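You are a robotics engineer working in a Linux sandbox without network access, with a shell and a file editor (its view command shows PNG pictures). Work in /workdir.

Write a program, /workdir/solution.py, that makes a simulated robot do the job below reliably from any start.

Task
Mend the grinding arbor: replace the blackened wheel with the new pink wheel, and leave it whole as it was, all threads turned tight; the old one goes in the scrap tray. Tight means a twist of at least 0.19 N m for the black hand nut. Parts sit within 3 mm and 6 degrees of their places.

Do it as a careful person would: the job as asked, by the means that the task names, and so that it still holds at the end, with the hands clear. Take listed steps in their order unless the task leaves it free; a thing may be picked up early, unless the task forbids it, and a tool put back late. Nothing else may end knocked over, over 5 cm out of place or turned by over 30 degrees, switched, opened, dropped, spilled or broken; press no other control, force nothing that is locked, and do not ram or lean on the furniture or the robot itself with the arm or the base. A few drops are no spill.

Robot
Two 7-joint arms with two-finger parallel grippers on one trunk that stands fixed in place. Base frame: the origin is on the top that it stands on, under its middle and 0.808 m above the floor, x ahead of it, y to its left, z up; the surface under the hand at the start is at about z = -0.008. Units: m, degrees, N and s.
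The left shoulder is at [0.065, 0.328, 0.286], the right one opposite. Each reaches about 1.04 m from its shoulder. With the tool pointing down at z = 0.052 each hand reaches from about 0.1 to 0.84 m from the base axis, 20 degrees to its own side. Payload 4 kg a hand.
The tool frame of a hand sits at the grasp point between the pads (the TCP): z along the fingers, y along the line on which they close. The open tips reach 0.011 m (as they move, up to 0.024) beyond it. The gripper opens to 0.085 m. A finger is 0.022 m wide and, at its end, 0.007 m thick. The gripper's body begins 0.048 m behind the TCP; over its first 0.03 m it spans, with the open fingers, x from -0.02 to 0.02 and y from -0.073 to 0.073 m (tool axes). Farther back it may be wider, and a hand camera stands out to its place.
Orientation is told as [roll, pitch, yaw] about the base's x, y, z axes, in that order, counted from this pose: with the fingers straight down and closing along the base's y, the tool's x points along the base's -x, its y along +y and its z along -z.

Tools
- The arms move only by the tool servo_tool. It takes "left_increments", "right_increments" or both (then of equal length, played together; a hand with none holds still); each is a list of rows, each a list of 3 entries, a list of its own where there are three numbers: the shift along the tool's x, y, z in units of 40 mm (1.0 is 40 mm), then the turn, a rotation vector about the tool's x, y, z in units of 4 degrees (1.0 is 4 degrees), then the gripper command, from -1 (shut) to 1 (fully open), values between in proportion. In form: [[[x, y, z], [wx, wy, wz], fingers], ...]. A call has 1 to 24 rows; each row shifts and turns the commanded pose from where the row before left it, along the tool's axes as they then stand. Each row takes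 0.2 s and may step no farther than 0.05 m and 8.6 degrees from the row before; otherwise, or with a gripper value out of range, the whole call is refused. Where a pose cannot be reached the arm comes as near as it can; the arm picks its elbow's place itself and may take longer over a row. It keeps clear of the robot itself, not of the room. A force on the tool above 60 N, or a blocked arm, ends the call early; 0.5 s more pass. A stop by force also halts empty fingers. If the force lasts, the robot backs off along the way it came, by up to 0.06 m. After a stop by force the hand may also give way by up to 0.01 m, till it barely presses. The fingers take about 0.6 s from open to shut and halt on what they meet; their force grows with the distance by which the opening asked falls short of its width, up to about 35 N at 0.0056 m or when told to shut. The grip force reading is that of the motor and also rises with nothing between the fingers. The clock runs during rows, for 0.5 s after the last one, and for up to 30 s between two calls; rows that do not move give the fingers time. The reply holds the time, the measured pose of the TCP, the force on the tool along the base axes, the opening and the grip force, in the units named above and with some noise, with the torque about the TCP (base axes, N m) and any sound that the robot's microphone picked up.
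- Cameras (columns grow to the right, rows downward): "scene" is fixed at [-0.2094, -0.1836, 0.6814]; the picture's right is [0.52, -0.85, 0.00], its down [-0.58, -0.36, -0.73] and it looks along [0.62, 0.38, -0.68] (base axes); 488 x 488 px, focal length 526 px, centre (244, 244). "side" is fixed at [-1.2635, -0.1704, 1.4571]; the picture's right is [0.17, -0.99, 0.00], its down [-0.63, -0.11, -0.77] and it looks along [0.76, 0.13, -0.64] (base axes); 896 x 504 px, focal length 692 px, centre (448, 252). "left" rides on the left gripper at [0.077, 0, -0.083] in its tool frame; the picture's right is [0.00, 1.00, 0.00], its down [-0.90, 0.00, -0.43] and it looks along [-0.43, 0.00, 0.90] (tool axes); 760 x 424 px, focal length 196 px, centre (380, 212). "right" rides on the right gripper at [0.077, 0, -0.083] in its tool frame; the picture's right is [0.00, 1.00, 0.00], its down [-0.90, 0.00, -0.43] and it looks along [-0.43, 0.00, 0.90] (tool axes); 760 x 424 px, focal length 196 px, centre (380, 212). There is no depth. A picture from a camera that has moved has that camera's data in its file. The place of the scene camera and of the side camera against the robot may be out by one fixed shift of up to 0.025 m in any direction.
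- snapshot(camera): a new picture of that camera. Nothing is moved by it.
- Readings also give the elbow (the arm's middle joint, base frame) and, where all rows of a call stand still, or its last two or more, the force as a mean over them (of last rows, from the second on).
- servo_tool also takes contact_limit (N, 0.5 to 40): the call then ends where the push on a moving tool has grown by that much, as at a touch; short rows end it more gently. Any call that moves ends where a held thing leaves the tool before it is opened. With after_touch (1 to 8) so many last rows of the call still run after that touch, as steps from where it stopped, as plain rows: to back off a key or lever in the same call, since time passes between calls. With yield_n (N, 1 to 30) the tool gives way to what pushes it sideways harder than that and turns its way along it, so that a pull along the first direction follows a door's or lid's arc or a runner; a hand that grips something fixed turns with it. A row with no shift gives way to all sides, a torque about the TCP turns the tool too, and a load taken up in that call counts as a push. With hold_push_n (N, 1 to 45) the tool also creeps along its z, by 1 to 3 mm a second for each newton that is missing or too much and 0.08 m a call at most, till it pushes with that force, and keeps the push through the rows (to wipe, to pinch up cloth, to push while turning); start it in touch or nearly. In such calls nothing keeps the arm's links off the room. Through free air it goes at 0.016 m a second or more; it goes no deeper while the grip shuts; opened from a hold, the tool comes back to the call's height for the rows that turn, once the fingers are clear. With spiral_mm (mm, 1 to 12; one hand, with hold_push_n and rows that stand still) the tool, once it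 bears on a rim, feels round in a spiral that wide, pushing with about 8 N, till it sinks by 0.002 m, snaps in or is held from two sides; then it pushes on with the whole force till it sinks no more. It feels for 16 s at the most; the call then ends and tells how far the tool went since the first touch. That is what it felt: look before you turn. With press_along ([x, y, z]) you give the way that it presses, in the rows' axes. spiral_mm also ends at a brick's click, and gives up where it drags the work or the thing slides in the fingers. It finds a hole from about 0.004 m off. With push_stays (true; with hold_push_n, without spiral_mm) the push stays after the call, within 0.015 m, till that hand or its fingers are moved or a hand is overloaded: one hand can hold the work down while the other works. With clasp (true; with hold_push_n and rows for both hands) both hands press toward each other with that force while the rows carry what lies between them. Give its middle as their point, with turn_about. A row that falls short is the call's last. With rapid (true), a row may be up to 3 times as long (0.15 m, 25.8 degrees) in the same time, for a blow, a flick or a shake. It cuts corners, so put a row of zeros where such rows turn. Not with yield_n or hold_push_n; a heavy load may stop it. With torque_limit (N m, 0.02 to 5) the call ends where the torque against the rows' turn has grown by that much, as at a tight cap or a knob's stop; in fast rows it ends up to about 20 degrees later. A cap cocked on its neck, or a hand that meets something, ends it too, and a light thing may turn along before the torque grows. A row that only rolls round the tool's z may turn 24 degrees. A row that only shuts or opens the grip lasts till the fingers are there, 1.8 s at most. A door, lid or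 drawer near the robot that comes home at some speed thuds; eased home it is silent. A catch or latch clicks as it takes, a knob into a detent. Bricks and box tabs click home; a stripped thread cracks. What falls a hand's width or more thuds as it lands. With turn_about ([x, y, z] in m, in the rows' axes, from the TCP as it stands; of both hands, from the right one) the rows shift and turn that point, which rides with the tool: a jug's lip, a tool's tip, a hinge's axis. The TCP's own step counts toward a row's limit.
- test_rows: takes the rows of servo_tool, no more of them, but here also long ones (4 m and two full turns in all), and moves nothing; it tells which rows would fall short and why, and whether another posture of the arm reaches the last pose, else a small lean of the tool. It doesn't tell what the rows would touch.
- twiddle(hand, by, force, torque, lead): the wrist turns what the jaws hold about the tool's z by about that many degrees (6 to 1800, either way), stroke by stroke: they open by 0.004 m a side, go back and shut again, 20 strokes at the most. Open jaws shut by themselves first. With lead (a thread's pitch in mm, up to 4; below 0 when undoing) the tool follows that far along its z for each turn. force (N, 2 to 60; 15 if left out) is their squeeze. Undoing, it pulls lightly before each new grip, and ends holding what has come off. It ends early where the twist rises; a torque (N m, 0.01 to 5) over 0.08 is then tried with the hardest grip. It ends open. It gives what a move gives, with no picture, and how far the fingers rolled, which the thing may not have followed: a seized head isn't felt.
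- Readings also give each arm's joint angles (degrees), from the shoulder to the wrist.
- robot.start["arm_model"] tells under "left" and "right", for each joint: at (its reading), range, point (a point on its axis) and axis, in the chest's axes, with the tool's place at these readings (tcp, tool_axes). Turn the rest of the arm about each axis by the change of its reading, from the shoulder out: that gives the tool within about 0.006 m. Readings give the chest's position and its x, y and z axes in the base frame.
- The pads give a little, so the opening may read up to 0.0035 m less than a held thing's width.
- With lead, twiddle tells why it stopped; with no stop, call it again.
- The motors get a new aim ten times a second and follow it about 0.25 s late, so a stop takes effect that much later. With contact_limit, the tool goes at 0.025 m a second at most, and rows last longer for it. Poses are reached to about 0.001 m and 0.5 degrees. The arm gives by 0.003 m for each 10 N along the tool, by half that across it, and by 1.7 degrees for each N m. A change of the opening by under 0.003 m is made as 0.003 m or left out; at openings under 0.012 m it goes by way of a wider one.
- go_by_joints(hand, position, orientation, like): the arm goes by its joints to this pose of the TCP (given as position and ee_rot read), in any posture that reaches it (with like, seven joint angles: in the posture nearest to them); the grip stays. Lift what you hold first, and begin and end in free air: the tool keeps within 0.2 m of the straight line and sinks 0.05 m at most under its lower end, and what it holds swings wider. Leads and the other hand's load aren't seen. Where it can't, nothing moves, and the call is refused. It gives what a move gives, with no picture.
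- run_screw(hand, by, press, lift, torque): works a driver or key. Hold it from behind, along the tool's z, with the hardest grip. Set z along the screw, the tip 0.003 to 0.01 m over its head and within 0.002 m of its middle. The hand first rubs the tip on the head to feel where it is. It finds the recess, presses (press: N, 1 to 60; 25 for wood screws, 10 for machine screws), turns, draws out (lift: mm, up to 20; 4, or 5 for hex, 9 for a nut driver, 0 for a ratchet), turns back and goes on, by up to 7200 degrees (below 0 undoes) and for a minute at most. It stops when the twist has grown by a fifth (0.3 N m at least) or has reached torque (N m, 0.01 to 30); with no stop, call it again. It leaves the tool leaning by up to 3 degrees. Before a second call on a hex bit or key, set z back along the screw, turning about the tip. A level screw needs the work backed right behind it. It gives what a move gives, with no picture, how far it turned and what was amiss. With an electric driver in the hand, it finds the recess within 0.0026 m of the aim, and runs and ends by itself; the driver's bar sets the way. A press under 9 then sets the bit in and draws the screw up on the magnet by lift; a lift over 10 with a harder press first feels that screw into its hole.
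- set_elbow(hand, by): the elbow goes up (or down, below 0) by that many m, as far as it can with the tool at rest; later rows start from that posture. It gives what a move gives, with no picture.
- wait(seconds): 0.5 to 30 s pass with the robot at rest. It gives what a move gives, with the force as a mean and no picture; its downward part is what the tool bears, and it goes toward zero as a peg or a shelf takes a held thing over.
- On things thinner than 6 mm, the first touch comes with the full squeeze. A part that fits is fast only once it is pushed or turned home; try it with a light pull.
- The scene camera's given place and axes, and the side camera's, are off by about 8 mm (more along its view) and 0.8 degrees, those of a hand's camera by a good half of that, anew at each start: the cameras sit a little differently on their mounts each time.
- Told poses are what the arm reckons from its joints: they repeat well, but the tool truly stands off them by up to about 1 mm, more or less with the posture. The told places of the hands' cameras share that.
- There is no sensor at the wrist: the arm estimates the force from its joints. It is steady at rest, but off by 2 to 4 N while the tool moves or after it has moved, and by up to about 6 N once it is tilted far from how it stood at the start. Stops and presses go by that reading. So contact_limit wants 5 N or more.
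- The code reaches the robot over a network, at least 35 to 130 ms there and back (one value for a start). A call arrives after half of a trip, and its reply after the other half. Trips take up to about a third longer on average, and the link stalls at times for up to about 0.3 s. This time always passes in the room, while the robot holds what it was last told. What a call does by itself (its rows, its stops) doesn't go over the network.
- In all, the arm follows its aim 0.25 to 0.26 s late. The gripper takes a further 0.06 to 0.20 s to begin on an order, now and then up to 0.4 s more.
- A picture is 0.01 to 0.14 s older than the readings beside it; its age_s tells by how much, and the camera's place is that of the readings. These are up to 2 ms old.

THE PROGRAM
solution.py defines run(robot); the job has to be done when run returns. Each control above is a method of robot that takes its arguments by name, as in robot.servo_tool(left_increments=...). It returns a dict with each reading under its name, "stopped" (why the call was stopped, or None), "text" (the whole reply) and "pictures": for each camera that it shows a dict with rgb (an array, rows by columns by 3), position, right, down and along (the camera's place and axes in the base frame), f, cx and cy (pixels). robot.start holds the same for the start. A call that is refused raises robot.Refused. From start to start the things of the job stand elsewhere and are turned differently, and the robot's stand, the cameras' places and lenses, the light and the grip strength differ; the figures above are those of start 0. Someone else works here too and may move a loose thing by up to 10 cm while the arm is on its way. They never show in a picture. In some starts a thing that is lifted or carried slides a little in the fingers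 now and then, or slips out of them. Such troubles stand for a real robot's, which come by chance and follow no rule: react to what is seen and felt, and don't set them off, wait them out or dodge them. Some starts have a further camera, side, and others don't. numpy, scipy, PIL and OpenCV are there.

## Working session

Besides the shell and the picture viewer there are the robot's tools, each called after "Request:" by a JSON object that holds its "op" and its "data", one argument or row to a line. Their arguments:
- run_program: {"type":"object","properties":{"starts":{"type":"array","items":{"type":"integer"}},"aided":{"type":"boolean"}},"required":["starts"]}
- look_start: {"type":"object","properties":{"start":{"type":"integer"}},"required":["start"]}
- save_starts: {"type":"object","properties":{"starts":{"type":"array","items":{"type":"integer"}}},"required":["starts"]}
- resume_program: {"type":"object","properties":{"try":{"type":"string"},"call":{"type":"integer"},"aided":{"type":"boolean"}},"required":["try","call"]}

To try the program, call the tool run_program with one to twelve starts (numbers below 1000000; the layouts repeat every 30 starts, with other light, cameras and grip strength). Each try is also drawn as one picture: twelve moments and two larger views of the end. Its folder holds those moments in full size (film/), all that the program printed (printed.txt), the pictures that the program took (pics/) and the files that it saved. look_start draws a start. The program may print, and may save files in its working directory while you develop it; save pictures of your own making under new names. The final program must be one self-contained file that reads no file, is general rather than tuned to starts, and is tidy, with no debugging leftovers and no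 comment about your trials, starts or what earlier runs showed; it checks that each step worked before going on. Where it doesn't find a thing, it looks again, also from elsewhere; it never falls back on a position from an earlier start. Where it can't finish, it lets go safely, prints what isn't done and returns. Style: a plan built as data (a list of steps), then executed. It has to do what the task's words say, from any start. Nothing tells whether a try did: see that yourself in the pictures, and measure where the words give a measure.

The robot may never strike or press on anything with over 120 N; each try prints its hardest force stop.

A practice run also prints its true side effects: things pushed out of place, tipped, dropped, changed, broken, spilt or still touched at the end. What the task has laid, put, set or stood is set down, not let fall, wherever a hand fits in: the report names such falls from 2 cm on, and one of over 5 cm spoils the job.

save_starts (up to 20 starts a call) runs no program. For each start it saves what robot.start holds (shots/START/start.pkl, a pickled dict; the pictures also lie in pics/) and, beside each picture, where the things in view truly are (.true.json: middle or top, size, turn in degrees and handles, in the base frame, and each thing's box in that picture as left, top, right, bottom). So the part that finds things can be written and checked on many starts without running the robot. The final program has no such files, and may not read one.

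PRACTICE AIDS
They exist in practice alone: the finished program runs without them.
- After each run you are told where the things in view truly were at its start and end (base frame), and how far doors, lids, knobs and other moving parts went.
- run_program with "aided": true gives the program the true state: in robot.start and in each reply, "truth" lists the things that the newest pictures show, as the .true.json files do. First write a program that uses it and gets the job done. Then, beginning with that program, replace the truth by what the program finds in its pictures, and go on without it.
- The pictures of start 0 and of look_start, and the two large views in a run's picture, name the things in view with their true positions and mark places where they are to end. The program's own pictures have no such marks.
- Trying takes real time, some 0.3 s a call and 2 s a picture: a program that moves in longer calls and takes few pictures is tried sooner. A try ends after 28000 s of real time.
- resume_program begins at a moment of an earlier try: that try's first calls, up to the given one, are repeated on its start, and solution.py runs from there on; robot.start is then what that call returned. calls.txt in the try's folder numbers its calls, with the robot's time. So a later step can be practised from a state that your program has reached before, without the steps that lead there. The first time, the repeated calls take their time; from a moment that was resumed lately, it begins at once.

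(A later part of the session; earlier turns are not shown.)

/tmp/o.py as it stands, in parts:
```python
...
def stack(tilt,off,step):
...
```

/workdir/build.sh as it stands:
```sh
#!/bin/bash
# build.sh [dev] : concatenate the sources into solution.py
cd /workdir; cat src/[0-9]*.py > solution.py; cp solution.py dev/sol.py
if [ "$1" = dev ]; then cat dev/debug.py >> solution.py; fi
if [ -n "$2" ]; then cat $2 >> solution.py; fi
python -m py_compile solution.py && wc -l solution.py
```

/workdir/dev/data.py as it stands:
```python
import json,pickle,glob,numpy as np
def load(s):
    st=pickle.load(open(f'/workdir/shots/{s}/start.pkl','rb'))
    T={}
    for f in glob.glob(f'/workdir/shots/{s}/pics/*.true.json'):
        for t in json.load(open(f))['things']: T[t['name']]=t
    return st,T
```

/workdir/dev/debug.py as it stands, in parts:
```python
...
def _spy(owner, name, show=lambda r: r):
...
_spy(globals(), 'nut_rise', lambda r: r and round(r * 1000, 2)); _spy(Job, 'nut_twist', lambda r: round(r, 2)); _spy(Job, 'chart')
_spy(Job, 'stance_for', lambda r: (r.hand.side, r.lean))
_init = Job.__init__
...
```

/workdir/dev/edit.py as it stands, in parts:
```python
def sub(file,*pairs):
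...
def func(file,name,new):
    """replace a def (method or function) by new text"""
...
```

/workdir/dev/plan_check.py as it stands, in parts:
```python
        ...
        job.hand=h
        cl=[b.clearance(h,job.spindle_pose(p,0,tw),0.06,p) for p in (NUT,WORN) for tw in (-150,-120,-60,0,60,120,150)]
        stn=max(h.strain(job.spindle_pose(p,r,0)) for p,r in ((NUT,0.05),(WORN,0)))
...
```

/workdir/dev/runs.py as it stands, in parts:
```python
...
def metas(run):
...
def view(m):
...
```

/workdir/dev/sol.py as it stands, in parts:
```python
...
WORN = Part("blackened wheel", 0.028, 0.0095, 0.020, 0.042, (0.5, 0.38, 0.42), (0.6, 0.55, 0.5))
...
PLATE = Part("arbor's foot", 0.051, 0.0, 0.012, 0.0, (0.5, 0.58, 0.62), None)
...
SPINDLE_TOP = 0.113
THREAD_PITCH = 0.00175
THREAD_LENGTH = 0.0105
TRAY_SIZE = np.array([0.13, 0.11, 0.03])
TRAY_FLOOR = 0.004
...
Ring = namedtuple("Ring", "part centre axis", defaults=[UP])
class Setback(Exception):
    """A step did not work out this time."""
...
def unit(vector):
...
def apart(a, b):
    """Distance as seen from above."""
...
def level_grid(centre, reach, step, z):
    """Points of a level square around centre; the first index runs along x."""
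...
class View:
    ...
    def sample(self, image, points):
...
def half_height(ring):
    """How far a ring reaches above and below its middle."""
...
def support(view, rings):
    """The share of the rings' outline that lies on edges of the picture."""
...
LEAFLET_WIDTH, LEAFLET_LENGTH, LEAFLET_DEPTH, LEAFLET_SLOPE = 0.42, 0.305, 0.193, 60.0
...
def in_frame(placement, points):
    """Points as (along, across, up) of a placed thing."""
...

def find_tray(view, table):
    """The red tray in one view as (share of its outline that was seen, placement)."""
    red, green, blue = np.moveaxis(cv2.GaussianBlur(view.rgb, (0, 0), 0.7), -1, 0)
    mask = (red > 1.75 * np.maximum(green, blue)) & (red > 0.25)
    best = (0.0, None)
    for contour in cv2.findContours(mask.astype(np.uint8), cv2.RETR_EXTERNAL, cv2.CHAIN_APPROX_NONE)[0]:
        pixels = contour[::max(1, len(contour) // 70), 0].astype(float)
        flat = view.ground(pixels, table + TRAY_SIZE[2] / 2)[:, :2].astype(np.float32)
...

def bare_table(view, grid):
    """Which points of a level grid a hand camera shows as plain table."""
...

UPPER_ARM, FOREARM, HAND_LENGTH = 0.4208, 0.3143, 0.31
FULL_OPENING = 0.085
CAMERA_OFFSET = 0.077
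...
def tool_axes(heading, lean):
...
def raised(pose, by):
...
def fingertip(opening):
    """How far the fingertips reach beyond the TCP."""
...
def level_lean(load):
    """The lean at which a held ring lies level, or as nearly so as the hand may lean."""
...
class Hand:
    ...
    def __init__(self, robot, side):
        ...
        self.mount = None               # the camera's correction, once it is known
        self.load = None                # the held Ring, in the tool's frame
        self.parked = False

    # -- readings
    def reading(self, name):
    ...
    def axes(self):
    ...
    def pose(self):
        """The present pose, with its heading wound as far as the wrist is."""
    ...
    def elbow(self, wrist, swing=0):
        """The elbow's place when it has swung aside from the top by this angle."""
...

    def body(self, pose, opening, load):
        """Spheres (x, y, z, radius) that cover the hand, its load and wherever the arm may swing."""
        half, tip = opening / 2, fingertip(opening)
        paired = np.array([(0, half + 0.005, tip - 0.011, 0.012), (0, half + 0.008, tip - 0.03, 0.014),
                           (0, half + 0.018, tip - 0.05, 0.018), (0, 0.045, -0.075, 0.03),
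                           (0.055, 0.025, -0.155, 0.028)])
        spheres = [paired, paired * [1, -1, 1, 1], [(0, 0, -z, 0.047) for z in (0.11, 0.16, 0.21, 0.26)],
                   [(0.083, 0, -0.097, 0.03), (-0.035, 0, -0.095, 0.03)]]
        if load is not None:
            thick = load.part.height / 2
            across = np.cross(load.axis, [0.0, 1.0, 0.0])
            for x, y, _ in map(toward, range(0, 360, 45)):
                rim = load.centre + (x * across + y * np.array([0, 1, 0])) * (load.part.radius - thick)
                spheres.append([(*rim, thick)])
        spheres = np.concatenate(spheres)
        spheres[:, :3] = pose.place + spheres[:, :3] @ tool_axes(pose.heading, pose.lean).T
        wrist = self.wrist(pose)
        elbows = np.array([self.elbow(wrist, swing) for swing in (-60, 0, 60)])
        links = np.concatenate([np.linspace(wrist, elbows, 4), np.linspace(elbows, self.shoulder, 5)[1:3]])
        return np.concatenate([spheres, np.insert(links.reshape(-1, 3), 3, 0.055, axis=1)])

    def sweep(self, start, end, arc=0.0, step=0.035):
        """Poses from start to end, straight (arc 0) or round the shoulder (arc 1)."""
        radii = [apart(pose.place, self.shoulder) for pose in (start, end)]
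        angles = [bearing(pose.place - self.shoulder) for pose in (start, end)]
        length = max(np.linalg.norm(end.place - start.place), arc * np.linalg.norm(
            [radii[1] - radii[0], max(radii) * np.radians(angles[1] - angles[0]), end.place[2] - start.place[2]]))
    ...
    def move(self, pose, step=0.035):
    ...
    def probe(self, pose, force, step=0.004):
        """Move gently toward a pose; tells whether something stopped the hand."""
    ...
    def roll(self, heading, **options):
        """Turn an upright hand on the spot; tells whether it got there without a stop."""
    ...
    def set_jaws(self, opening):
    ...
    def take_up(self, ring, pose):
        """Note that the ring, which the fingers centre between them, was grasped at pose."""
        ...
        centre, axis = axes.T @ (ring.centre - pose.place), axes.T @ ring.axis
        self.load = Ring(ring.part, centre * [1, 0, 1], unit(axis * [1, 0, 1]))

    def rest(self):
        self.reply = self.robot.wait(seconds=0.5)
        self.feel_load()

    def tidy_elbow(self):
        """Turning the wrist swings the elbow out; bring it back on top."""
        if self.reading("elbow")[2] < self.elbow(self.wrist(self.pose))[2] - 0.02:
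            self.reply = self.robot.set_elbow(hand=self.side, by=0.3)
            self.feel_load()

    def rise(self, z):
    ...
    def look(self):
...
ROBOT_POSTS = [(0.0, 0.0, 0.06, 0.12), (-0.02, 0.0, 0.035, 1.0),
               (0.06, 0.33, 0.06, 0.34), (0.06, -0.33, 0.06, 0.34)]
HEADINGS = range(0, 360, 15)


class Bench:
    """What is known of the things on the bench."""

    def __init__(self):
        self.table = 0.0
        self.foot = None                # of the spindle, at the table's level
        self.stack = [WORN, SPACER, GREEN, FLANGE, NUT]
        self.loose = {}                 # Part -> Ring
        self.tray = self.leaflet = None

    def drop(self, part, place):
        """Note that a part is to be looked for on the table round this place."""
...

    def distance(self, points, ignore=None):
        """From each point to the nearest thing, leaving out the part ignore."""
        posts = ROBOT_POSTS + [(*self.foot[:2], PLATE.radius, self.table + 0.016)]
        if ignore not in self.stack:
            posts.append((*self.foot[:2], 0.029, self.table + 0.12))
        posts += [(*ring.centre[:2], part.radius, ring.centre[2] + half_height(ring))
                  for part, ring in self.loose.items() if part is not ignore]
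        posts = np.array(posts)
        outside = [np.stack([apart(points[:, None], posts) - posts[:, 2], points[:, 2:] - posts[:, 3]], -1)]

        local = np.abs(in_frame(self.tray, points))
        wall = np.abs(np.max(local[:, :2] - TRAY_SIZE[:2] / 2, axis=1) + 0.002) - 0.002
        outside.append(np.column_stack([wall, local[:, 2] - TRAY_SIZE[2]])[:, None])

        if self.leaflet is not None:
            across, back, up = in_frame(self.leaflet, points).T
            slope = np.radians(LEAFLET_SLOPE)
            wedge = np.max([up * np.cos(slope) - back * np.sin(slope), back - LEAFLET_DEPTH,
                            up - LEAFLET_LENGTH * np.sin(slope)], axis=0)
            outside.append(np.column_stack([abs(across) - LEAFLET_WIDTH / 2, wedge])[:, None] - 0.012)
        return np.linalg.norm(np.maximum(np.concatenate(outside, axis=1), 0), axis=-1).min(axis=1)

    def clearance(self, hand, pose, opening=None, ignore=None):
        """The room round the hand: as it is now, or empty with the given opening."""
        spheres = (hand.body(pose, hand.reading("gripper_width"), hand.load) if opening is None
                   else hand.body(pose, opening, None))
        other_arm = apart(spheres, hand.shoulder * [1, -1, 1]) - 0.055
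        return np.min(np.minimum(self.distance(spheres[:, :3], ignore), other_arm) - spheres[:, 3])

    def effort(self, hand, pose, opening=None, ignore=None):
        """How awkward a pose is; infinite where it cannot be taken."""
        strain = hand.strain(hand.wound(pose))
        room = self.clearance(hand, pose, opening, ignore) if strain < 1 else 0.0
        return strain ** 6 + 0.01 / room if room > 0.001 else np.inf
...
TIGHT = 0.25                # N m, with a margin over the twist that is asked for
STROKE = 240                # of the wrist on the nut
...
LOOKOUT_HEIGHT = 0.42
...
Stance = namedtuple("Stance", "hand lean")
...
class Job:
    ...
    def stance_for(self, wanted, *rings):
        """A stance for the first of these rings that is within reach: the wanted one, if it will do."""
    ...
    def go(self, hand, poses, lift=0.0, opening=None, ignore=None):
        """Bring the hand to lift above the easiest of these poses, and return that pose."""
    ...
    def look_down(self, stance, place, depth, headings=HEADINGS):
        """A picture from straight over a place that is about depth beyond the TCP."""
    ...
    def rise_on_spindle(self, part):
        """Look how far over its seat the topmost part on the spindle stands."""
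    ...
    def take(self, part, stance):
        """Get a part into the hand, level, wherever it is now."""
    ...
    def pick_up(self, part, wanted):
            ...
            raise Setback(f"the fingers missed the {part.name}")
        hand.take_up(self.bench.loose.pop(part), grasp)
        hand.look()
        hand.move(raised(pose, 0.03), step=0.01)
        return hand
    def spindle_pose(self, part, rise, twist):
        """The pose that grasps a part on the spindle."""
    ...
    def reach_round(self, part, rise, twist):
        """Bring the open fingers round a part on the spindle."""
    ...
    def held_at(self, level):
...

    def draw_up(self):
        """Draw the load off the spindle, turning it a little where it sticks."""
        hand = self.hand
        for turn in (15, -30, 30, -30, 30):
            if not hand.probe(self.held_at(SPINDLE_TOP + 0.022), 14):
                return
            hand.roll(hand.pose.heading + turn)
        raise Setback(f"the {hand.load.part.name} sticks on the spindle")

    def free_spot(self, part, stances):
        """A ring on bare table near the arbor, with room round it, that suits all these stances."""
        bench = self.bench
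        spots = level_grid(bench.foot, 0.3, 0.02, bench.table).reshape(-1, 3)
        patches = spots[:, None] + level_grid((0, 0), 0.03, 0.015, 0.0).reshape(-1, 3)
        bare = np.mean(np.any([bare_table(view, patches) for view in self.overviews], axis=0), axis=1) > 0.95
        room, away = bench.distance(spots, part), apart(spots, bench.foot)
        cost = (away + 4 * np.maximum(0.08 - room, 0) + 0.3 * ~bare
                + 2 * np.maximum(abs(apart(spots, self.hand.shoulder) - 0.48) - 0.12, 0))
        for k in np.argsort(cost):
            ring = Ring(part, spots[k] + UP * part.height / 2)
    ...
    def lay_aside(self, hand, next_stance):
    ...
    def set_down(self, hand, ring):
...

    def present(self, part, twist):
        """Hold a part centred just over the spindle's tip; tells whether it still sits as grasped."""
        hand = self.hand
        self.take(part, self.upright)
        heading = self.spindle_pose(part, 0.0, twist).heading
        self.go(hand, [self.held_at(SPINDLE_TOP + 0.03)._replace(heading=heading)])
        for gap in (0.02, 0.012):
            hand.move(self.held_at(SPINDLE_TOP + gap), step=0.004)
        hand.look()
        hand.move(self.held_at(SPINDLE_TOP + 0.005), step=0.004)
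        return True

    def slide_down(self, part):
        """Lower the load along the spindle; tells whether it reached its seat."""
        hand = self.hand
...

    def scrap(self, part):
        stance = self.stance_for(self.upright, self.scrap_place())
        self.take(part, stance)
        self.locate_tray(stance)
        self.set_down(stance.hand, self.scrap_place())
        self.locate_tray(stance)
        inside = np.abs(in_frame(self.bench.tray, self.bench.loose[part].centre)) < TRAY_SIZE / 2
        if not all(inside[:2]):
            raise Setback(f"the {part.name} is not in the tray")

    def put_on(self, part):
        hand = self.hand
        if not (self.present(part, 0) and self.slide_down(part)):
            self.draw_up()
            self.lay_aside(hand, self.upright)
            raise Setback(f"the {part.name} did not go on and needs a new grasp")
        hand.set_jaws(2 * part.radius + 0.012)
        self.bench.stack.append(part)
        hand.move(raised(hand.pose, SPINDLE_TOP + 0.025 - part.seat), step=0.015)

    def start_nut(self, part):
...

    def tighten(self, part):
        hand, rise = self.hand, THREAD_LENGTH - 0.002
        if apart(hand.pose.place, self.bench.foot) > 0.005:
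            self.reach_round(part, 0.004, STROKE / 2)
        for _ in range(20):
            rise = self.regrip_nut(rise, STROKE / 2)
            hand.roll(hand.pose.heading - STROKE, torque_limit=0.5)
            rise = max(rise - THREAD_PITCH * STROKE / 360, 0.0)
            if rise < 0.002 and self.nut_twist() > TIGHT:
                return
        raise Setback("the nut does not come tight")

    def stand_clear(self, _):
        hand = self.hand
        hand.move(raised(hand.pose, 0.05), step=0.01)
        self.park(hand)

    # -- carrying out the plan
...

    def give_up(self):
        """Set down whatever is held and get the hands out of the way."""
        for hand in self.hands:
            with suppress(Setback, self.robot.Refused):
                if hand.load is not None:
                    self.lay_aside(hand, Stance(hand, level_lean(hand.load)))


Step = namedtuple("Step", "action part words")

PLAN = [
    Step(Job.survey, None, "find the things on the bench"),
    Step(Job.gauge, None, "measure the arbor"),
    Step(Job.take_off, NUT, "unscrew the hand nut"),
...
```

```bash
cd /workdir/dev && python - <<'EOF'
from edit import *
func('30','body','''
    def body(self, pose, opening, load):
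        """Spheres (x, y, z, radius) that cover the hand and its load."""
        half, tip = opening / 2, fingertip(opening)
        paired = np.array([(0, half + 0.005, tip - 0.011, 0.012), (0, half + 0.008, tip - 0.03, 0.014),
                           (0, half + 0.018, tip - 0.05, 0.018), (0, 0.045, -0.075, 0.03),
                           (0.055, 0.025, -0.155, 0.028)])
        spheres = [paired, paired * [1, -1, 1, 1], [(0, 0, -z, 0.047) for z in (0.11, 0.16, 0.21, 0.26, 0.31)],
                   [(0.083, 0, -0.097, 0.03), (-0.035, 0, -0.095, 0.03)]]
        if load is not None:
            thick = load.part.height / 2
            across = np.cross(load.axis, [0.0, 1.0, 0.0])
            for x, y, _ in map(toward, range(0, 360, 45)):
                rim = load.centre + (x * across + y * np.array([0, 1, 0])) * (load.part.radius - thick)
                spheres.append([(*rim, thick)])
        spheres = np.concatenate(spheres)
        spheres[:, :3] = pose.place + spheres[:, :3] @ tool_axes(pose.heading, pose.lean).T
        return spheres

    def links(self, pose):
        """Points along the arm, wherever its elbow may swing."""
        wrist = self.wrist(pose)
        elbows = np.array([self.elbow(wrist, swing) for swing in (-60, 0, 60)])
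        return np.concatenate([np.linspace(wrist, elbows, 4),
                               np.linspace(elbows, self.shoulder, 5)[1:3]]).reshape(-1, 3)
''')
sub('30','UPPER_ARM, FOREARM, HAND_LENGTH = 0.4208, 0.3143, 0.31\n','UPPER_ARM, FOREARM, HAND_LENGTH, LINK_RADIUS = 0.4208, 0.3143, 0.31, 0.055\n')
sub('40','''HEADINGS = range(0, 360, 15)

''','''HEADINGS = range(0, 360, 15)


def outside_posts(points, posts):
    """How far each point is beside and above each of some upright cylinders."""
    posts = np.array(posts)
    return np.stack([apart(points[:, None], posts) - posts[:, 2], points[:, 2:] - posts[:, 3]], axis=-1)


def nearest(outside):
    """The distance to the nearest of some solids, given how far outside of their faces it is."""
    return np.linalg.norm(np.maximum(outside, 0), axis=-1).min(axis=1)

''')
func('40','distance','''
    def distance(self, points, ignore=None):
        """From each point to the nearest thing on the bench, leaving out the part ignore."""
        posts = [(*self.foot[:2], PLATE.radius, self.table + 0.016)]
        if ignore not in self.stack:
            posts.append((*self.foot[:2], 0.029, self.table + 0.12))
        posts += [(*ring.centre[:2], part.radius, ring.centre[2] + half_height(ring))
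                  for part, ring in self.loose.items() if part is not ignore]
        outside = [outside_posts(points, posts)]

        local = np.abs(in_frame(self.tray, points))
        wall = np.abs(np.max(local[:, :2] - TRAY_SIZE[:2] / 2, axis=1) + 0.002) - 0.002
        outside.append(np.column_stack([wall, local[:, 2] - TRAY_SIZE[2]])[:, None])

        if self.leaflet is not None:
            across, back, up = in_frame(self.leaflet, points).T
            slope = np.radians(LEAFLET_SLOPE)
            wedge = np.max([up * np.cos(slope) - back * np.sin(slope), back - LEAFLET_DEPTH,
                            up - LEAFLET_LENGTH * np.sin(slope)], axis=0)
            outside.append(np.column_stack([abs(across) - LEAFLET_WIDTH / 2, wedge])[:, None] - 0.012)
        return nearest(np.concatenate(outside, axis=1))
''')
func('40','clearance','''
    def clearance(self, hand, pose, opening=None, ignore=None):
        """The room round the hand and its arm: as it is now, or empty with the given opening."""
        spheres = (hand.body(pose, hand.reading("gripper_width"), hand.load) if opening is None
                   else hand.body(pose, opening, None))
        centres, radii = spheres[:, :3], spheres[:, 3]
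        other_arm = (hand.shoulder[0], -hand.shoulder[1], LINK_RADIUS, 1.0)
        return min(np.min(self.distance(centres, ignore) - radii),
                   np.min(nearest(outside_posts(centres, ROBOT_POSTS + [other_arm])) - radii),
                   np.min(self.distance(hand.links(pose), ignore)) - LINK_RADIUS)
''')
EOF
cd /workdir && ./build.sh && sed -i 's/t=g(.tray.); b.tray/t=g("scrap"); b.tray/' dev/plan_check.py && python dev/plan_check.py
```

```text
1529 solution.py
0 [0.35  0.151] [-0.098 -0.189] r room   28 strain 0.59 pink inf tray 1.12 | l room   28 strain 0.64 pink 0.15 tray 0.80
1 [ 0.538 -0.055] [ 0.011 -0.134] r room   28 strain 0.58 pink 0.79 tray 0.77 | l room   28 strain 0.66 pink inf tray 0.80
2 [ 0.577 -0.01 ] [ 0.105 -0.208] r room   28 strain 0.65 pink inf tray 0.79 | l room   28 strain 0.68 pink inf tray 0.79
3 [ 0.492 -0.017] [-0.021 -0.174] r room   28 strain 0.56 pink inf tray 0.84 | l room   28 strain 0.58 pink inf tray 0.91
4 [0.247 0.091] [-0.05  -0.196] r room   28 strain 0.50 pink 0.58 tray inf | l room   28 strain 0.80 pink inf tray 0.74
5 [ 0.507 -0.074] [ 0.048 -0.173] r room   28 strain 0.55 pink 0.53 tray 0.73 | l room   28 strain 0.65 pink 1.07 tray 0.73
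6 [0.28  0.123] [ 0.175 -0.181] r room   28 strain 0.54 pink 0.32 tray 1.46 | l room   28 strain 0.79 pink 0.96 tray 0.76
7 [0.4   0.378] [-0.056 -0.233] r room   28 strain 1.38 pink inf tray 0.77 | l room   28 strain 0.62 pink 0.25 tray inf
8 [0.542 0.009] [ 0.021 -0.203] r room   28 strain 0.62 pink inf tray 0.74 | l room   28 strain 0.61 pink inf tray 0.75
9 [ 0.575 -0.027] [-0.03  -0.118] r room   28 strain 0.64 pink inf tray 0.73 | l room   28 strain 0.71 pink inf tray 0.74
10 [ 0.543 -0.043] [-0.047 -0.085] r room   28 strain 0.59 pink inf tray 0.77 | l room   28 strain 0.65 pink 0.15 tray 0.77
11 [ 0.513 -0.022] [-0.089 -0.116] r room   28 strain 0.58 pink 0.19 tray inf | l room   28 strain 0.61 pink 0.19 tray inf
12 [0.565 0.011] [-0.083 -0.232] r room   28 strain 0.66 pink inf tray 0.74 | l room   28 strain 0.64 pink inf tray 0.74
13 [0.457 0.032] [-0.118 -0.137] r room   28 strain 0.56 pink 0.35 tray inf | l room   28 strain 0.53 pink 0.32 tray inf
14 [ 0.573 -0.08 ] [-0.028 -0.105] r room   28 strain 0.61 pink inf tray 0.74 | l room   28 strain 0.84 pink 0.47 tray 0.74
15 [ 0.57  -0.027] None r room   28 strain 0.64 pink inf tray 0.76 | l room   28 strain 0.69 pink inf tray 0.85
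16 [ 0.377 -0.064] [-0.113 -0.15 ] r room   28 strain 0.48 pink 0.25 tray 0.74 | l room   28 strain 0.54 pink 0.25 tray 2.62
17 [0.433 0.041] [-0.039 -0.119] r room   28 strain 0.56 pink 0.28 tray 1.52 | l room   28 strain 0.51 pink 0.26 tray 0.80
18 [0.278 0.069] [-0.132 -0.111] r room   28 strain 0.50 pink 0.23 tray inf | l room   28 strain 0.64 pink 0.80 tray 0.75
19 [0.237 0.095] [ 0.101 -0.199] r room   28 strain 0.50 pink inf tray 1.27 | l room   28 strain 0.83 pink inf tray 0.82
20 [0.283 0.074] [ 0.167 -0.154] r room   28 strain 0.50 pink inf tray inf | l room   28 strain 0.64 pink inf tray 0.78
21 [0.424 0.063] [-0.075 -0.165] r room   28 strain 0.56 pink 0.24 tray 0.87 | l room   28 strain 0.49 pink 0.15 tray 0.91
22 [0.247 0.071] [ 0.128 -0.204] r room   28 strain 0.48 pink 0.26 tray inf | l room   28 strain 0.73 pink inf tray 0.75
23 [ 0.507 -0.007] [ 0.089 -0.151] r room   28 strain 0.59 pink 0.75 tray 0.74 | l room   28 strain 0.60 pink 0.30 tray 0.77
24 [ 0.541 -0.06 ] [ 0.073 -0.115] r room   28 strain 0.59 pink 1.02 tray 0.85 | l room   28 strain 0.68 pink 0.90 tray 0.83
25 [ 0.541 -0.04 ] [-0.037 -0.122] r room   28 strain 0.59 pink inf tray 0.76 | l room   28 strain 0.65 pink 0.14 tray 0.76
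26 [0.242 0.21 ] [-0.048 -0.169] r room   28 strain 0.60 pink 0.68 tray 1.23 | l room   28 strain 1.15 pink inf tray 0.79
27 [0.406 0.006] [-0.115 -0.219] r room   28 strain 0.52 pink inf tray 0.83 | l room   28 strain 0.51 pink 0.15 tray 0.75
28 [0.266 0.135] [-0.04  -0.154] r room   28 strain 0.54 pink 0.31 tray 1.00 | l room   28 strain 0.88 pink inf tray 0.71
29 [0.546 0.076] [-0.022 -0.135] r room   28 strain 0.74 pink 0.16 tray inf | l room   28 strain 0.58 pink 0.60 tray inf
```

```bash
cd /workdir && for s in 0 1 8 18 20; do sed -n '/===== turn the hand nut/,$p' runs/013_start$s/log.txt | grep -E '^> |roll' | sed -E 's/.*tighten\/(regrip_nut\/roll).*//; s/^[0-9]+ [0-9]+s . tighten\/(nut_twist\/)?roll .*Tz ([-0-9.]+) w [0-9.]+ g [0-9]+ \[[^]]*\]/[\1Tz \2]/' | cut -c1-70 | tr '\n' ' '; echo; echo; done; sed -n '/===== start the hand nut/,$p' runs/013_start1/log.txt | tail -42 | cut -c1-200
```

```text
 > nut_rise 10.75 [Tz 0.20]  > nut_rise 9.25 [Tz 0.24]  > nut_rise 8.25 [Tz 0.01]  > nut_rise 7.0 [Tz 0.14]  > nut_rise 5.75 [Tz 0.07]  > nut_rise 5.0 [Tz 0.07]  > nut_rise 3.5 [Tz 0.25]  > nut_rise 2.5 [Tz -0.19] stopped in row 9 (left hand): the torque grew by the amount [nut_twist/Tz 0.41] > nut_twist 0.36 

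 > nut_rise 9.5 [Tz -0.03]  > nut_rise 8.25 [Tz 0.00]  > nut_rise 7.25 [Tz -0.08]  > nut_rise 6.0 [Tz 0.08]  > nut_rise 5.0 [Tz 0.00]  > nut_rise 3.75 [Tz -0.05]  > nut_rise 2.75 [Tz 0.04] [nut_twist/Tz -0.02] > nut_twist 0.03  > nut_rise 1.0 [Tz 0.42] [nut_twist/Tz 0.50] > nut_twist 0.59 

 > nut_rise 10.5 [Tz -0.03] left hand out of reach, approached as far as the arm can: r  > nut_rise 9.75 [Tz -0.03] left hand out of reach, approached as far as the arm can: r  > nut_rise 9.0 [Tz -0.04] left hand out of reach, approached as far as the arm can: r  > nut_rise 8.0 [Tz -0.14] left hand out of reach, approached as far as the arm can: r  > nut_rise 7.25 [Tz -0.21] left hand out of reach, approached as far as the arm can: r  > nut_rise 6.5 [Tz -0.03] left hand out of reach, approached as far as the arm can: r  > nut_rise 5.75 [Tz -0.04] left hand out of reach, approached as far as the arm can: r  > nut_rise 4.5 [Tz -0.17] left hand out of reach, approached as far as the arm can: r  > nut_rise 4.0 [Tz -0.01] left hand out of reach, approached as far as the arm can: r  > nut_rise 3.5 [Tz 0.13] left hand out of reach, approached as far as the arm can: ro  > nut_rise 2.75 [Tz -0.02] left hand out of reach, approached as far as the arm can: r [nut_twist/Tz -0.04] left hand out of reach, approached as far as the  > nut_twist 0.02  > nut_rise 1.75 [Tz 0.00] left hand out of reach, approached as far as the arm can: ro [nut_twist/Tz -0.02] left hand out of reach, approached as far as the  > nut_twist 0.15  > nut_rise 1.25 [Tz -0.30] stopped in row 5 (left hand): the torque grew by the amount [nut_twist/Tz 0.14] > nut_twist 0.13  > nut_rise 0.5 [Tz -0.26] left hand out of reach, approached as far as the arm can: r [nut_twist/Tz 0.32] left hand out of reach, approached as far as the a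 > nut_twist 0.3 

 > nut_rise 9.25 [Tz 0.08]  > nut_rise 7.75 [Tz 0.12]  > nut_rise 6.5 [Tz 0.21]  > nut_rise 5.25 [Tz 0.11]  > nut_rise 4.75 [Tz 0.10]  > nut_rise 3.25 [Tz 0.13]  > nut_rise 2.0 [Tz 0.11] [nut_twist/Tz 0.16] > nut_twist 0.0  > nut_rise 1.0 [Tz -0.15] stopped in row 10 (left hand): the torque grew by the amoun [nut_twist/Tz 0.46] > nut_twist 0.24  > nut_rise 0.0 [Tz -0.23] stopped in row 2 (left hand): the torque grew by the amount [nut_twist/Tz 0.59] > nut_twist 0.49 

 > nut_rise 9.0 [Tz -0.03]  > nut_rise 8.0 [Tz -0.05]  > nut_rise 6.75 [Tz -0.07]  > nut_rise 5.75 [Tz 0.09]  > nut_rise 4.25 [Tz -0.06]  > nut_rise 3.5 [Tz -0.03]  > nut_rise 2.0 [Tz 0.11] [nut_twist/Tz -0.04] > nut_twist 0.04  > nut_rise 1.25 [Tz -0.43] stopped in row 10 (left hand): the torque grew by the amoun [nut_twist/Tz 0.19] > nut_twist 0.18  > nut_rise 0.25 [Tz -0.31] stopped in row 2 (left hand): the torque grew by the amount [nut_twist/Tz 0.38] > nut_twist 0.4 

438 676s r tighten/roll [-0.5 0.5 129.4] [-0.1 -0.5 89.9] F [-1.8 2.6 0.4] Tz 0.00 w 35.2 g 37 [63 59 72 81 -57 79 -80]
439 678s r tighten/regrip_nut/set_jaws [0.3 -0.8 130.4] [0.3 -0.2 89.8] F [0.7 -0.2 -0.2] Tz 0.02 w 47.3 g 0 [63 59 72 80 -56 80 -81]
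440 681s r tighten/regrip_nut/roll [1.1 -0.3 130.8] [0.1 0. -29.6] F [0.8 0.4 -0.3] Tz 0.10 w 47.3 g 0 [1 58 -62 77 51 74 86]
441 684s r tighten/regrip_nut/tidy_elbow [0.1 -0.1 130.2] [0. 0.1 -29.8] F [1.3 1. 0.1] Tz -0.17 w 47.3 g 0 [19 44 -20 78 16 60 109] right hand out of reach, approached as far as the arm can: row 1
442 684s r tighten/regrip_nut/move/follow [0.1 0.2 128.6] [-0.1 0.1 -29.8] F [0.4 1.5 0.8] Tz -0.10 w 47.3 g 0 [19 44 -20 78 16 60 109]
443 686s r tighten/regrip_nut/look/rest [0.2 0.2 128.9] [0. 0.1 -29.8] F [0.3 1.4 0.8] Tz -0.10 w 47.3 g 0 [19 44 -20 78 16 60 109]
444 SNAP right tighten/regrip_nut/look
> nut_rise 3.75
445 687s r tighten/regrip_nut/grip_on_spindle/shut_on/set_jaws [0.1 0.1 129. ] [-0.1 0.1 -29.8] F [0.2 1.1 0.8] Tz -0.06 w 35.2 g 37 [19 44 -20 78 16 60 109]
446 691s r tighten/roll [-0.6 0.9 128.3] [0. -0.4 89.7] F [0.1 2. 0.1] Tz -0.05 w 35.2 g 38 [63 59 72 81 -57 80 -81]
447 692s r tighten/regrip_nut/set_jaws [0.1 -0.1 129.4] [0. -0.1 90. ] F [1.7 -0.4 -1. ] Tz -0.01 w 47.3 g 0 [63 59 72 80 -56 80 -81]
448 696s r tighten/regrip_nut/roll [1. -0.3 129.6] [0.1 0. -30.1] F [1. 0.5 0. ] Tz 0.10 w 47.3 g 0 [1 58 -62 77 51 74 85]
449 698s r tighten/regrip_nut/tidy_elbow [0.5 0.2 129.3] [0. 0.1 -29.9] F [0.1 1.5 -0.3] Tz -0.04 w 47.3 g 0 [20 44 -17 78 13 60 110] right hand out of reach, approached as far as the arm can: row 1
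450 699s r tighten/regrip_nut/move/follow [0.5 0. 127.8] [0. 0.1 -29.9] F [0.3 0.4 0. ] Tz -0.05 w 47.3 g 0 [20 44 -17 78 14 60 110]
451 700s r tighten/regrip_nut/look/rest [0.5 0.1 128.1] [0. 0.1 -29.9] F [0.3 0.3 0. ] Tz -0.05 w 47.3 g 0 [20 44 -17 78 14 60 110]
452 SNAP right tighten/regrip_nut/look
> nut_rise 2.75
453 702s r tighten/regrip_nut/grip_on_spindle/shut_on/set_jaws [-0.2 0.2 128.1] [0. 0.2 -30.2] F [-0.2 3.3 -0.7] Tz -0.04 w 35.2 g 38 [20 44 -17 78 13 60 110]
454 706s r tighten/roll [-0.4 0.6 127.3] [0. -0.1 89.7] F [-0.4 2.5 1.1] Tz 0.04 w 35.2 g 38 [59 54 59 81 -47 72 -86]
455 707s r tighten/nut_twist/roll [-0.5 0.6 127.2] [0. -0.1 83.8] F [-1.7 4.5 1.7] Tz -0.02 w 35.2 g 37 [60 54 60 80 -48 73 -92]
456 708s r tighten/nut_twist/rest [-0.5 0.5 127.2] [0. -0.1 83.5] F [-0.1 4.7 1.8] Tz 0.01 w 35.2 g 37 [60 54 60 81 -48 73 -92]
457 709s r tighten/nut_twist/set_jaws [-0. -0.5 128.3] [0. -0.1 84. ] F [1.5 1.7 0.3] Tz -0.03 w 47.3 g 0 [60 54 60 81 -47 73 -92]
458 710s r tighten/nut_twist/rest [-0.1 -0.4 128.1] [0. -0.1 84. ] F [1.6 1.6 0.2] Tz -0.02 w 47.3 g 0 [60 54 60 81 -47 73 -92]
> nut_twist 0.03
459 711s r tighten/regrip_nut/set_jaws [-0.1 -0.4 128.1] [0. -0.1 84. ] F [1.5 1.6 0.3] Tz -0.03 w 47.3 g 0 [60 54 60 81 -47 73 -92]
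460 715s r tighten/regrip_nut/roll [0.2 -1. 128.1] [-0.2 -0.1 -30.5] F [0.3 0.9 0.7] Tz 0.02 w 47.3 g 0 [1 58 -63 77 52 75 84]
461 718s r tighten/regrip_nut/tidy_elbow [0.1 -0.4 128.1] [-0.1 -0.1 -30.5] F [1. 0.4 -0.7] Tz -0.07 w 47.3 g 0 [30 43 -1 79 1 59 119] right hand out of reach, approached as far as the arm can: row 1
462 718s r tighten/regrip_nut/move/follow [-0.1 -0.6 126.7] [-0.1 -0.1 -30. ] F [0.9 1.3 0.1] Tz 0.00 w 47.3 g 0 [29 43 -1 79 1 58 120]
463 720s r tighten/regrip_nut/look/rest [-0. -0.5 126.9] [-0.1 -0.1 -30. ] F [1. 1.3 0.1] Tz -0.01 w 47.3 g 0 [29 43 -1 79 1 58 120]
464 SNAP right tighten/regrip_nut/look
> nut_rise 1.0
465 721s r tighten/regrip_nut/grip_on_spindle/shut_on/set_jaws [0.2 -0.2 126.9] [0.1 -0.1 -29.9] F [0.5 1.4 -0.2] Tz 0.12 w 35.2 g 38 [29 43 -1 79 1 58 120]
466 726s r tighten/roll [-0.9 -1.5 126.5] [0.2 0.3 90. ] F [-2.1 -2.7 -0.1] Tz 0.42 w 35.2 g 38 [65 66 82 81 -64 87 -77]
467 726s r tighten/nut_twist/roll [-0.7 -0.4 126.3] [0.1 -0.2 84.5] F [-1.6 0.2 -0.1] Tz 0.50 w 35.2 g 37 [65 66 82 81 -65 87 -82]
468 728s r tighten/nut_twist/rest [-0.7 -0.4 126.3] [0.1 -0.2 84.5] F [-2.5 -0.7 -0.1] Tz 0.55 w 35.2 g 38 [65 66 82 81 -65 87 -82]
469 729s r tighten/nut_twist/set_jaws [0.4 0.1 127.8] [0.1 -0.2 83.9] F [0.6 0.5 0.6] Tz -0.04 w 48.0 g 0 [65 66 82 81 -65 87 -82]
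470 730s r tighten/nut_twist/rest [0.2 0. 127.4] [0.1 -0.2 84. ] F [0.6 0.5 0.7] Tz -0.04 w 48.0 g 0 [65 66 82 81 -65 87 -82]
> nut_twist 0.59
===== take the hands away
471 732s r stand_clear/move/follow [0.2 -0.7 177.4] [0.1 -0.2 83.9] F [1.7 1.1 -0.2] Tz 0.03 w 48.0 g 0 [64 62 85 77 -62 92 -85]
473 736s r stand_clear/park/follow [-148.7 -275.1 426. ] [0.2 0. 134.8] F [0.9 -0.3 -0.9] Tz -0.05 w 48.0 g 0 [75 18 103 85 -18 99 -19]
474 737s r stand_clear/park/tidy_elbow [-148.8 -275. 425.8] [0.2 0. 134.7] F [1.2 0.5 -0.3] Tz 0.09 w 48.0 g 0 [79 10 94 85 -9 96 -31] right hand out of reach, approached as far as the arm can: row 1
```

```bash
cd /workdir && for d in runs/013_* runs/014_*; do echo -n "$d: "; grep '> rise_on_spindle' $d/log.txt | awk '{printf "%s ", $3}'; echo; done; cat runs/014_start{10,17,23}/printed.txt; cat dev/t_slide.py
```

```text
runs/013_start0: 0.75 0.0 1.0 1.0 0.0 
runs/013_start1: 0.5 0.0 1.0 1.0 0.0 
runs/013_start11: -0.5 0.0 1.0 0.0 0.0 
runs/013_start13: 0.5 0.0 1.0 1.0 1.0 
runs/013_start18: -0.5 1.0 1.0 1.0 1.0 
runs/013_start19: 0.25 0.0 1.0 1.0 1.0 
runs/013_start20: 0.0 0.0 1.0 1.0 1.0 
runs/013_start26: 0.5 0.0 0.0 1.0 0.0 
runs/013_start29: 0.5 0.0 1.0 1.0 1.0 
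runs/013_start4: -0.25 0.0 0.0 1.0 0.0 0.0 
runs/013_start7: -0.5 0.0 0.0 1.0 0.0 
runs/013_start8: 0.25 0.0 1.0 1.0 1.0 
runs/014_start10: -0.75 0.0 
runs/014_start16: 0.5 0.0 1.0 
runs/014_start17: 0.25 0.0 
runs/014_start23: -0.5 0.0 1.0 1.0 0.0 
runs/014_start27: 0.25 0.0 0.0 
runs/014_start6: 
black hand nut off 6 -> r 227 z 0 tilt 180
black hand nut off 34 -> r 2829 z -790 tilt 90
no hand reaches the place of the black hand nut
steel flange off 45 -> r 223 z 0 tilt 0
While trying to drop steel flange: no hand reaches the place of the steel flange.
While trying to drop steel flange: no hand reaches the place of the steel flange.
Not done: drop steel flange; drop thin green wheel; drop brass spacer; drop blackened wheel; drop pink wheel.
calls 267 real 327s cpu 9s
black hand nut off 12 -> r 190 z 1 tilt 180
black hand nut off 5 -> r 181 z 1 tilt 180
steel flange off 34 -> r 105 z 1 tilt 180
While trying to drop steel flange: no hand reaches the place of the steel flange.
While trying to drop steel flange: no hand reaches the place of the steel flange.
Not done: drop steel flange; drop thin green wheel; drop brass spacer; drop blackened wheel; drop pink wheel.
calls 249 real 308s cpu 8s
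black hand nut off 17 -> r 193 z 0 tilt 180
black hand nut off 33 -> r 188 z 0 tilt 0
steel flange off 33 -> r 164 z 0 tilt 180
steel flange GONE
thin green wheel GONE
brass spacer GONE
blackened wheel off 7 -> r 151 z 8 tilt 162
pink wheel off 13 -> r 118 z 16 tilt 42
The arbor is mended and the blackened wheel is in the scrap tray.
calls 343 real 416s cpu 8s
from runs import *
for run in sorted(os.listdir('/workdir/runs')):
  if not run.startswith(tuple(sys.argv[1:])): continue
  out=[]
  for m in metas(run):
    if m.get('load'):
        part=PARTS[m['load'][0]]; t=true(m,part)
        if not t: continue
        R=m['axes']; ring=Ring(part,m['pose'][0]+R@m['load'][1],R@m['load'][2]); v=view(m)
        d=R.T@(np.array(t[0])-ring.centre)*1000
        zs=np.arange(-0.004,0.0121,0.0005)
        S=[support(v,[ring._replace(centre=ring.centre-z*UP)]) for z in zs]
        out.append(f"{part.name.split()[-2][:3]} {d.round().astype(int)} t{t[1]} v{zs[np.argmax(S)]*1000:.1f}/{max(S):.2f}")
  print(run[9:],' | '.join(out).replace('  ',' '))
```

```bash
cd /workdir/dev && python t_slide.py 013 | cut -c1-520
```

```text
0 bla [ 1 0 -1] t1 v-1.5/0.55 | pin [ 0 0 -1] t0 v-2.5/0.64 | bra [-1 0 -1] t0 v-2.0/0.49 | gre [1 0 0] t0 v-1.0/0.74 | ste [-1 0 -1] t1 v-2.0/0.40 | han [ 0 0 -1] t0 v-2.0/0.57
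1 bla [-1 0 0] t0 v-0.5/0.85 | pin [-1 0 -1] t0 v-1.0/0.77 | bra [-1 0 -1] t0 v-1.0/0.61 | gre [-1 -1 0] t0 v-0.5/0.76 | ste [-1 0 0] t0 v-2.0/0.57 | han [-1 0 0] t0 v-1.5/0.57
11 
13 
18 bla [1 0 0] t1 v1.0/0.61 | pin [ 2 0 -1] t0 v0.0/0.64 | bra [ 1 0 -1] t0 v-0.5/0.66 | gre [ 2 0 -1] t0 v0.0/0.71 | ste [ 2 0 -1] t0 v1.0/0.61 | han [ 0 0 -1] t0 v1.0/0.61
19 bla [ 0 -1 1] t0 v0.5/0.60
20 bla [-1 0 1] t1 v0.5/0.38 | pin [ 1 0 -1] t0 v-0.5/0.70 | bra [0 0 0] t0 v-0.5/0.68 | gre [ 0 0 -1] t1 v-0.5/0.76 | ste [0 0 0] t0 v-1.0/0.60 | han [ 1 0 -1] t0 v0.5/0.54
26 bla [0 0 0] t0 v-0.5/0.72 | pin [0 0 0] t0 v-1.0/0.74 | bra [0 0 0] t0 v0.0/0.64 | gre [0 1 0] t0 v-1.0/0.75
29 
4 
7 
8 bla [1 1 0] t0 v0.5/0.57 | pin [ 0 -1 0] t0 v-0.5/0.81 | bra [ 0 -1 -1] t0 v-1.0/0.60 | gre [ 0 -1 -1] t0 v-2.0/0.68 | ste [1 0 0] t0 v0.5/0.58 | han [0 0 0] t0 v0.5/0.63
```

```bash
cd /workdir/dev && python - <<'EOF'
from edit import *
# tray contents
sub('20','''def find_tray(view, table):
    """The red tray in one view as (share of its outline that was seen, placement)."""
    red, green, blue = np.moveaxis(cv2.GaussianBlur(view.rgb, (0, 0), 0.7), -1, 0)
    mask = (red > 1.75 * np.maximum(green, blue)) & (red > 0.25)
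    best = (0.0, None)
    for contour in cv2.findContours(mask.astype(np.uint8), cv2.RETR_EXTERNAL, cv2.CHAIN_APPROX_NONE)[0]:
''','''def red_mask(view):
    red, green, blue = np.moveaxis(cv2.GaussianBlur(view.rgb, (0, 0), 0.7), -1, 0)
    return ((red > 1.75 * np.maximum(green, blue)) & (red > 0.25)).astype(np.uint8)


def find_tray(view, table):
    """The red tray in one view as (share of its outline that was seen, placement)."""
    best = (0.0, None)
    for contour in cv2.findContours(red_mask(view), cv2.RETR_EXTERNAL, cv2.CHAIN_APPROX_NONE)[0]:
''','''def bare_table(view, grid):''','''def tray_cover(view, tray):
    """How much of the tray's red inside is hidden, as a share of a wheel's face."""
    step = 0.003
    grid = level_grid(tray.place, 0.09, step, tray.place[2] + TRAY_FLOOR + WORN.height)
    inside = np.all(np.abs(in_frame(tray, grid)[..., :2]) < TRAY_SIZE[:2] / 2 - 0.008, axis=-1)
    hidden = inside & (view.sample(red_mask(view).astype(np.float32), grid) < 0.5)
    return hidden.sum() * step ** 2 / (np.pi * WORN.radius ** 2)


def bare_table(view, grid):''')
EOF
cd /workdir && ./build.sh && cd dev && python - <<'EOF'
from runs import *
for run in sorted(os.listdir('/workdir/runs')):
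    if not run.startswith(('013','011')): continue
    out=[]
    for m in metas(run):
        if 'locate_tray' in m['where']:
            v=view(m); sh,t=find_tray(v,m['table']); out.append(f"{'L' if m['load'] else '-'} {sh:.2f} cover {tray_cover(v,t):.2f}")
    print(run,out)
EOF
```

```text
1541 solution.py
011_start0 []
011_start2 ['L 0.92 cover 0.00', '- 0.92 cover 0.94']
013_start0 ['L 0.92 cover 0.00', '- 0.94 cover 1.02']
013_start1 ['L 0.94 cover 0.00', '- 0.94 cover 0.99']
013_start11 []
013_start13 []
013_start18 ['L 0.91 cover 0.00', '- 0.90 cover 0.99']
013_start19 ['L 0.92 cover 0.00', '- 0.92 cover 0.96']
013_start20 ['L 0.91 cover 0.00', '- 0.91 cover 0.97']
013_start26 ['L 0.85 cover 0.01', '- 0.83 cover 1.02']
013_start29 []
013_start4 []
013_start7 []
013_start8 ['L 0.89 cover 0.00', '- 0.91 cover 0.97']
```

```bash
cd /workdir/dev && python - <<'EOF'
from edit import *
sub('40','''            outside.append(np.column_stack([abs(across) - LEAFLET_WIDTH / 2, wedge])[:, None] - 0.012)
''','''            margin = 0.1 * np.minimum(up - 0.08, 0.12)
            outside.append(np.column_stack([abs(across) - LEAFLET_WIDTH / 2 - margin, wedge - margin])[:, None])
''')
sub('30','''        self.load = None                # the held Ring, in the tool's frame
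''','''        self.load = None                # the held Ring, in the tool's frame
        self.load_mark = 0.0            # where that showed in the picture when it was grasped
''','''        self.load = Ring(ring.part, centre * [1, 0, 1], unit(axis * [1, 0, 1]))
''','''        self.load = Ring(ring.part, centre * [1, 0, 1], unit(axis * [1, 0, 1]))
        self.load_mark = self.sight_load()

    def sight_load(self):
        """How far toward the fingertips the load seems to be from its place."""
        view, ring, along = self.look(), self.carried, self.axes[:, 2]
        return max(np.arange(-0.005, 0.012, 0.00025),
                   key=lambda slide: support(view, [ring._replace(centre=ring.centre + slide * along)]))

    def load_has_slid(self):
        return abs(self.sight_load() - self.load_mark) > 0.0015
''')
func('50','locate_tray','''
    def inspect_tray(self, stance):
        """Look from above where the tray now stands; tells whether a wheel lies in it."""
        bench, depth = self.bench, 0.19
        for _ in range(5):
            view = self.look_down(stance, bench.tray.place, depth)
            share, tray = find_tray(view, bench.table)
            if share < 0.25:
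                depth = 0.3
                continue
            moved, bench.tray = apart(tray.place, bench.tray.place), tray
            if moved < 0.015:
                return tray_cover(view, tray) > 0.35
        raise Setback("the scrap tray is not to be seen")
''')
func('50','scrap','''
    def scrap(self, part):
        stance = self.stance_for(self.upright, self.scrap_place())
        if part in self.bench.loose and self.inspect_tray(stance):
            return
        self.take(part, stance)
        self.inspect_tray(stance)
        self.set_down(stance.hand, self.scrap_place())
        if not self.inspect_tray(stance):
            raise Setback(f"the {part.name} is not in the tray")
''')
sub('50','''        hand.take_up(self.bench.loose.pop(part), grasp)
        hand.look()
''','''        hand.take_up(self.bench.loose.pop(part), grasp)
''')
func('50','present','''
    def present(self, part, twist):
        """Hold a part centred just over the spindle's tip; tells whether it still sits as grasped."""
        hand = self.hand
        self.take(part, self.upright)
        heading = self.spindle_pose(part, 0.0, twist).heading
        self.go(hand, [self.held_at(SPINDLE_TOP + 0.03)._replace(heading=heading)])
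        hand.move(self.held_at(SPINDLE_TOP + 0.02), step=0.004)
        if hand.load_has_slid():
            return False
        for gap in (0.012, 0.005):
            hand.move(self.held_at(SPINDLE_TOP + gap), step=0.004)
        return True
''')
func('50','draw_up','''
    def draw_up(self):
        """Draw the load off the spindle, turning it a little where it sticks."""
        hand, part = self.hand, self.hand.load.part
        for turn in (15, -30, 30, -30, 30):
            if not hand.probe(self.held_at(SPINDLE_TOP + 0.022), 14):
                return
            hand.roll(hand.pose.heading + turn)
        hand.probe(self.held_at(part.seat), 10)
        self.leave_on_spindle()
        raise Setback(f"the {part.name} sticks on the spindle")

    def leave_on_spindle(self):
        hand, part = self.hand, self.hand.load.part
        clear = self.held_at(SPINDLE_TOP + 0.025)
        hand.set_jaws(2 * part.radius + 0.012)
        self.bench.stack.append(part)
        hand.move(clear, step=0.015)
''')
func('50','put_on','''
    def put_on(self, part):
        if not (self.present(part, 0) and self.slide_down(part)):
            self.draw_up()
            self.lay_aside(self.hand, self.upright)
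            raise Setback(f"the {part.name} has shifted in the fingers and needs a new grasp")
        self.leave_on_spindle()
        if self.rise_on_spindle(part) > 0.003:
            raise Setback(f"the {part.name} is not down on its seat")
''')
func('50','tighten','''
    def tighten(self, part):
        """Screw the nut down, till it is seen on its seat and has twice borne the twist."""
        hand, rise, proofs = self.hand, THREAD_LENGTH - 0.002, 0
        if np.linalg.norm(hand.pose.place - self.spindle_pose(part, rise, 0).place) > 0.01:
            rise = self.rise_on_spindle(part)
            self.reach_round(part, rise, STROKE / 2)
        for _ in range(24):
            rise = self.regrip_nut(rise, STROKE / 2)
            start = hand.pose.heading
            hand.roll(start - (40 if proofs else STROKE), torque_limit=0.5)
            rise = max(rise - THREAD_PITCH * (start - hand.pose.heading) / 360, 0.0)
            proofs += rise < 0.002 and self.nut_twist() > TIGHT
            if proofs == 2:
                return
        raise Setback("the nut does not come tight")
''')
func('50','give_up','''
    def give_up(self):
        """Set down whatever is held and get the hands out of the way."""
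        for hand in self.hands:
            with suppress(Setback, self.robot.Refused):
                if hand.load is not None:
                    self.lay_aside(hand, Stance(hand, level_lean(hand.load)))
            with suppress(Setback, self.robot.Refused):
                if hand.load is not None:
                    hand.probe(raised(hand.pose, self.bench.table - hand.pose.place[2]), 6)
                hand.set_jaws(FULL_OPENING)
                hand.rise(LOOKOUT_HEIGHT)
''')
sub('dev/debug.py',"_spy(Job, 'stance_for'","_spy(Hand, 'sight_load', lambda r: round(r * 1000, 2)); _spy(globals(), 'tray_cover', lambda r: round(r, 2))\n_spy(Job, 'stance_for'")
EOF
cd /workdir && grep -n "locate_tray" src/*.py; ./build.sh dev
```

```text
1636 solution.py
```

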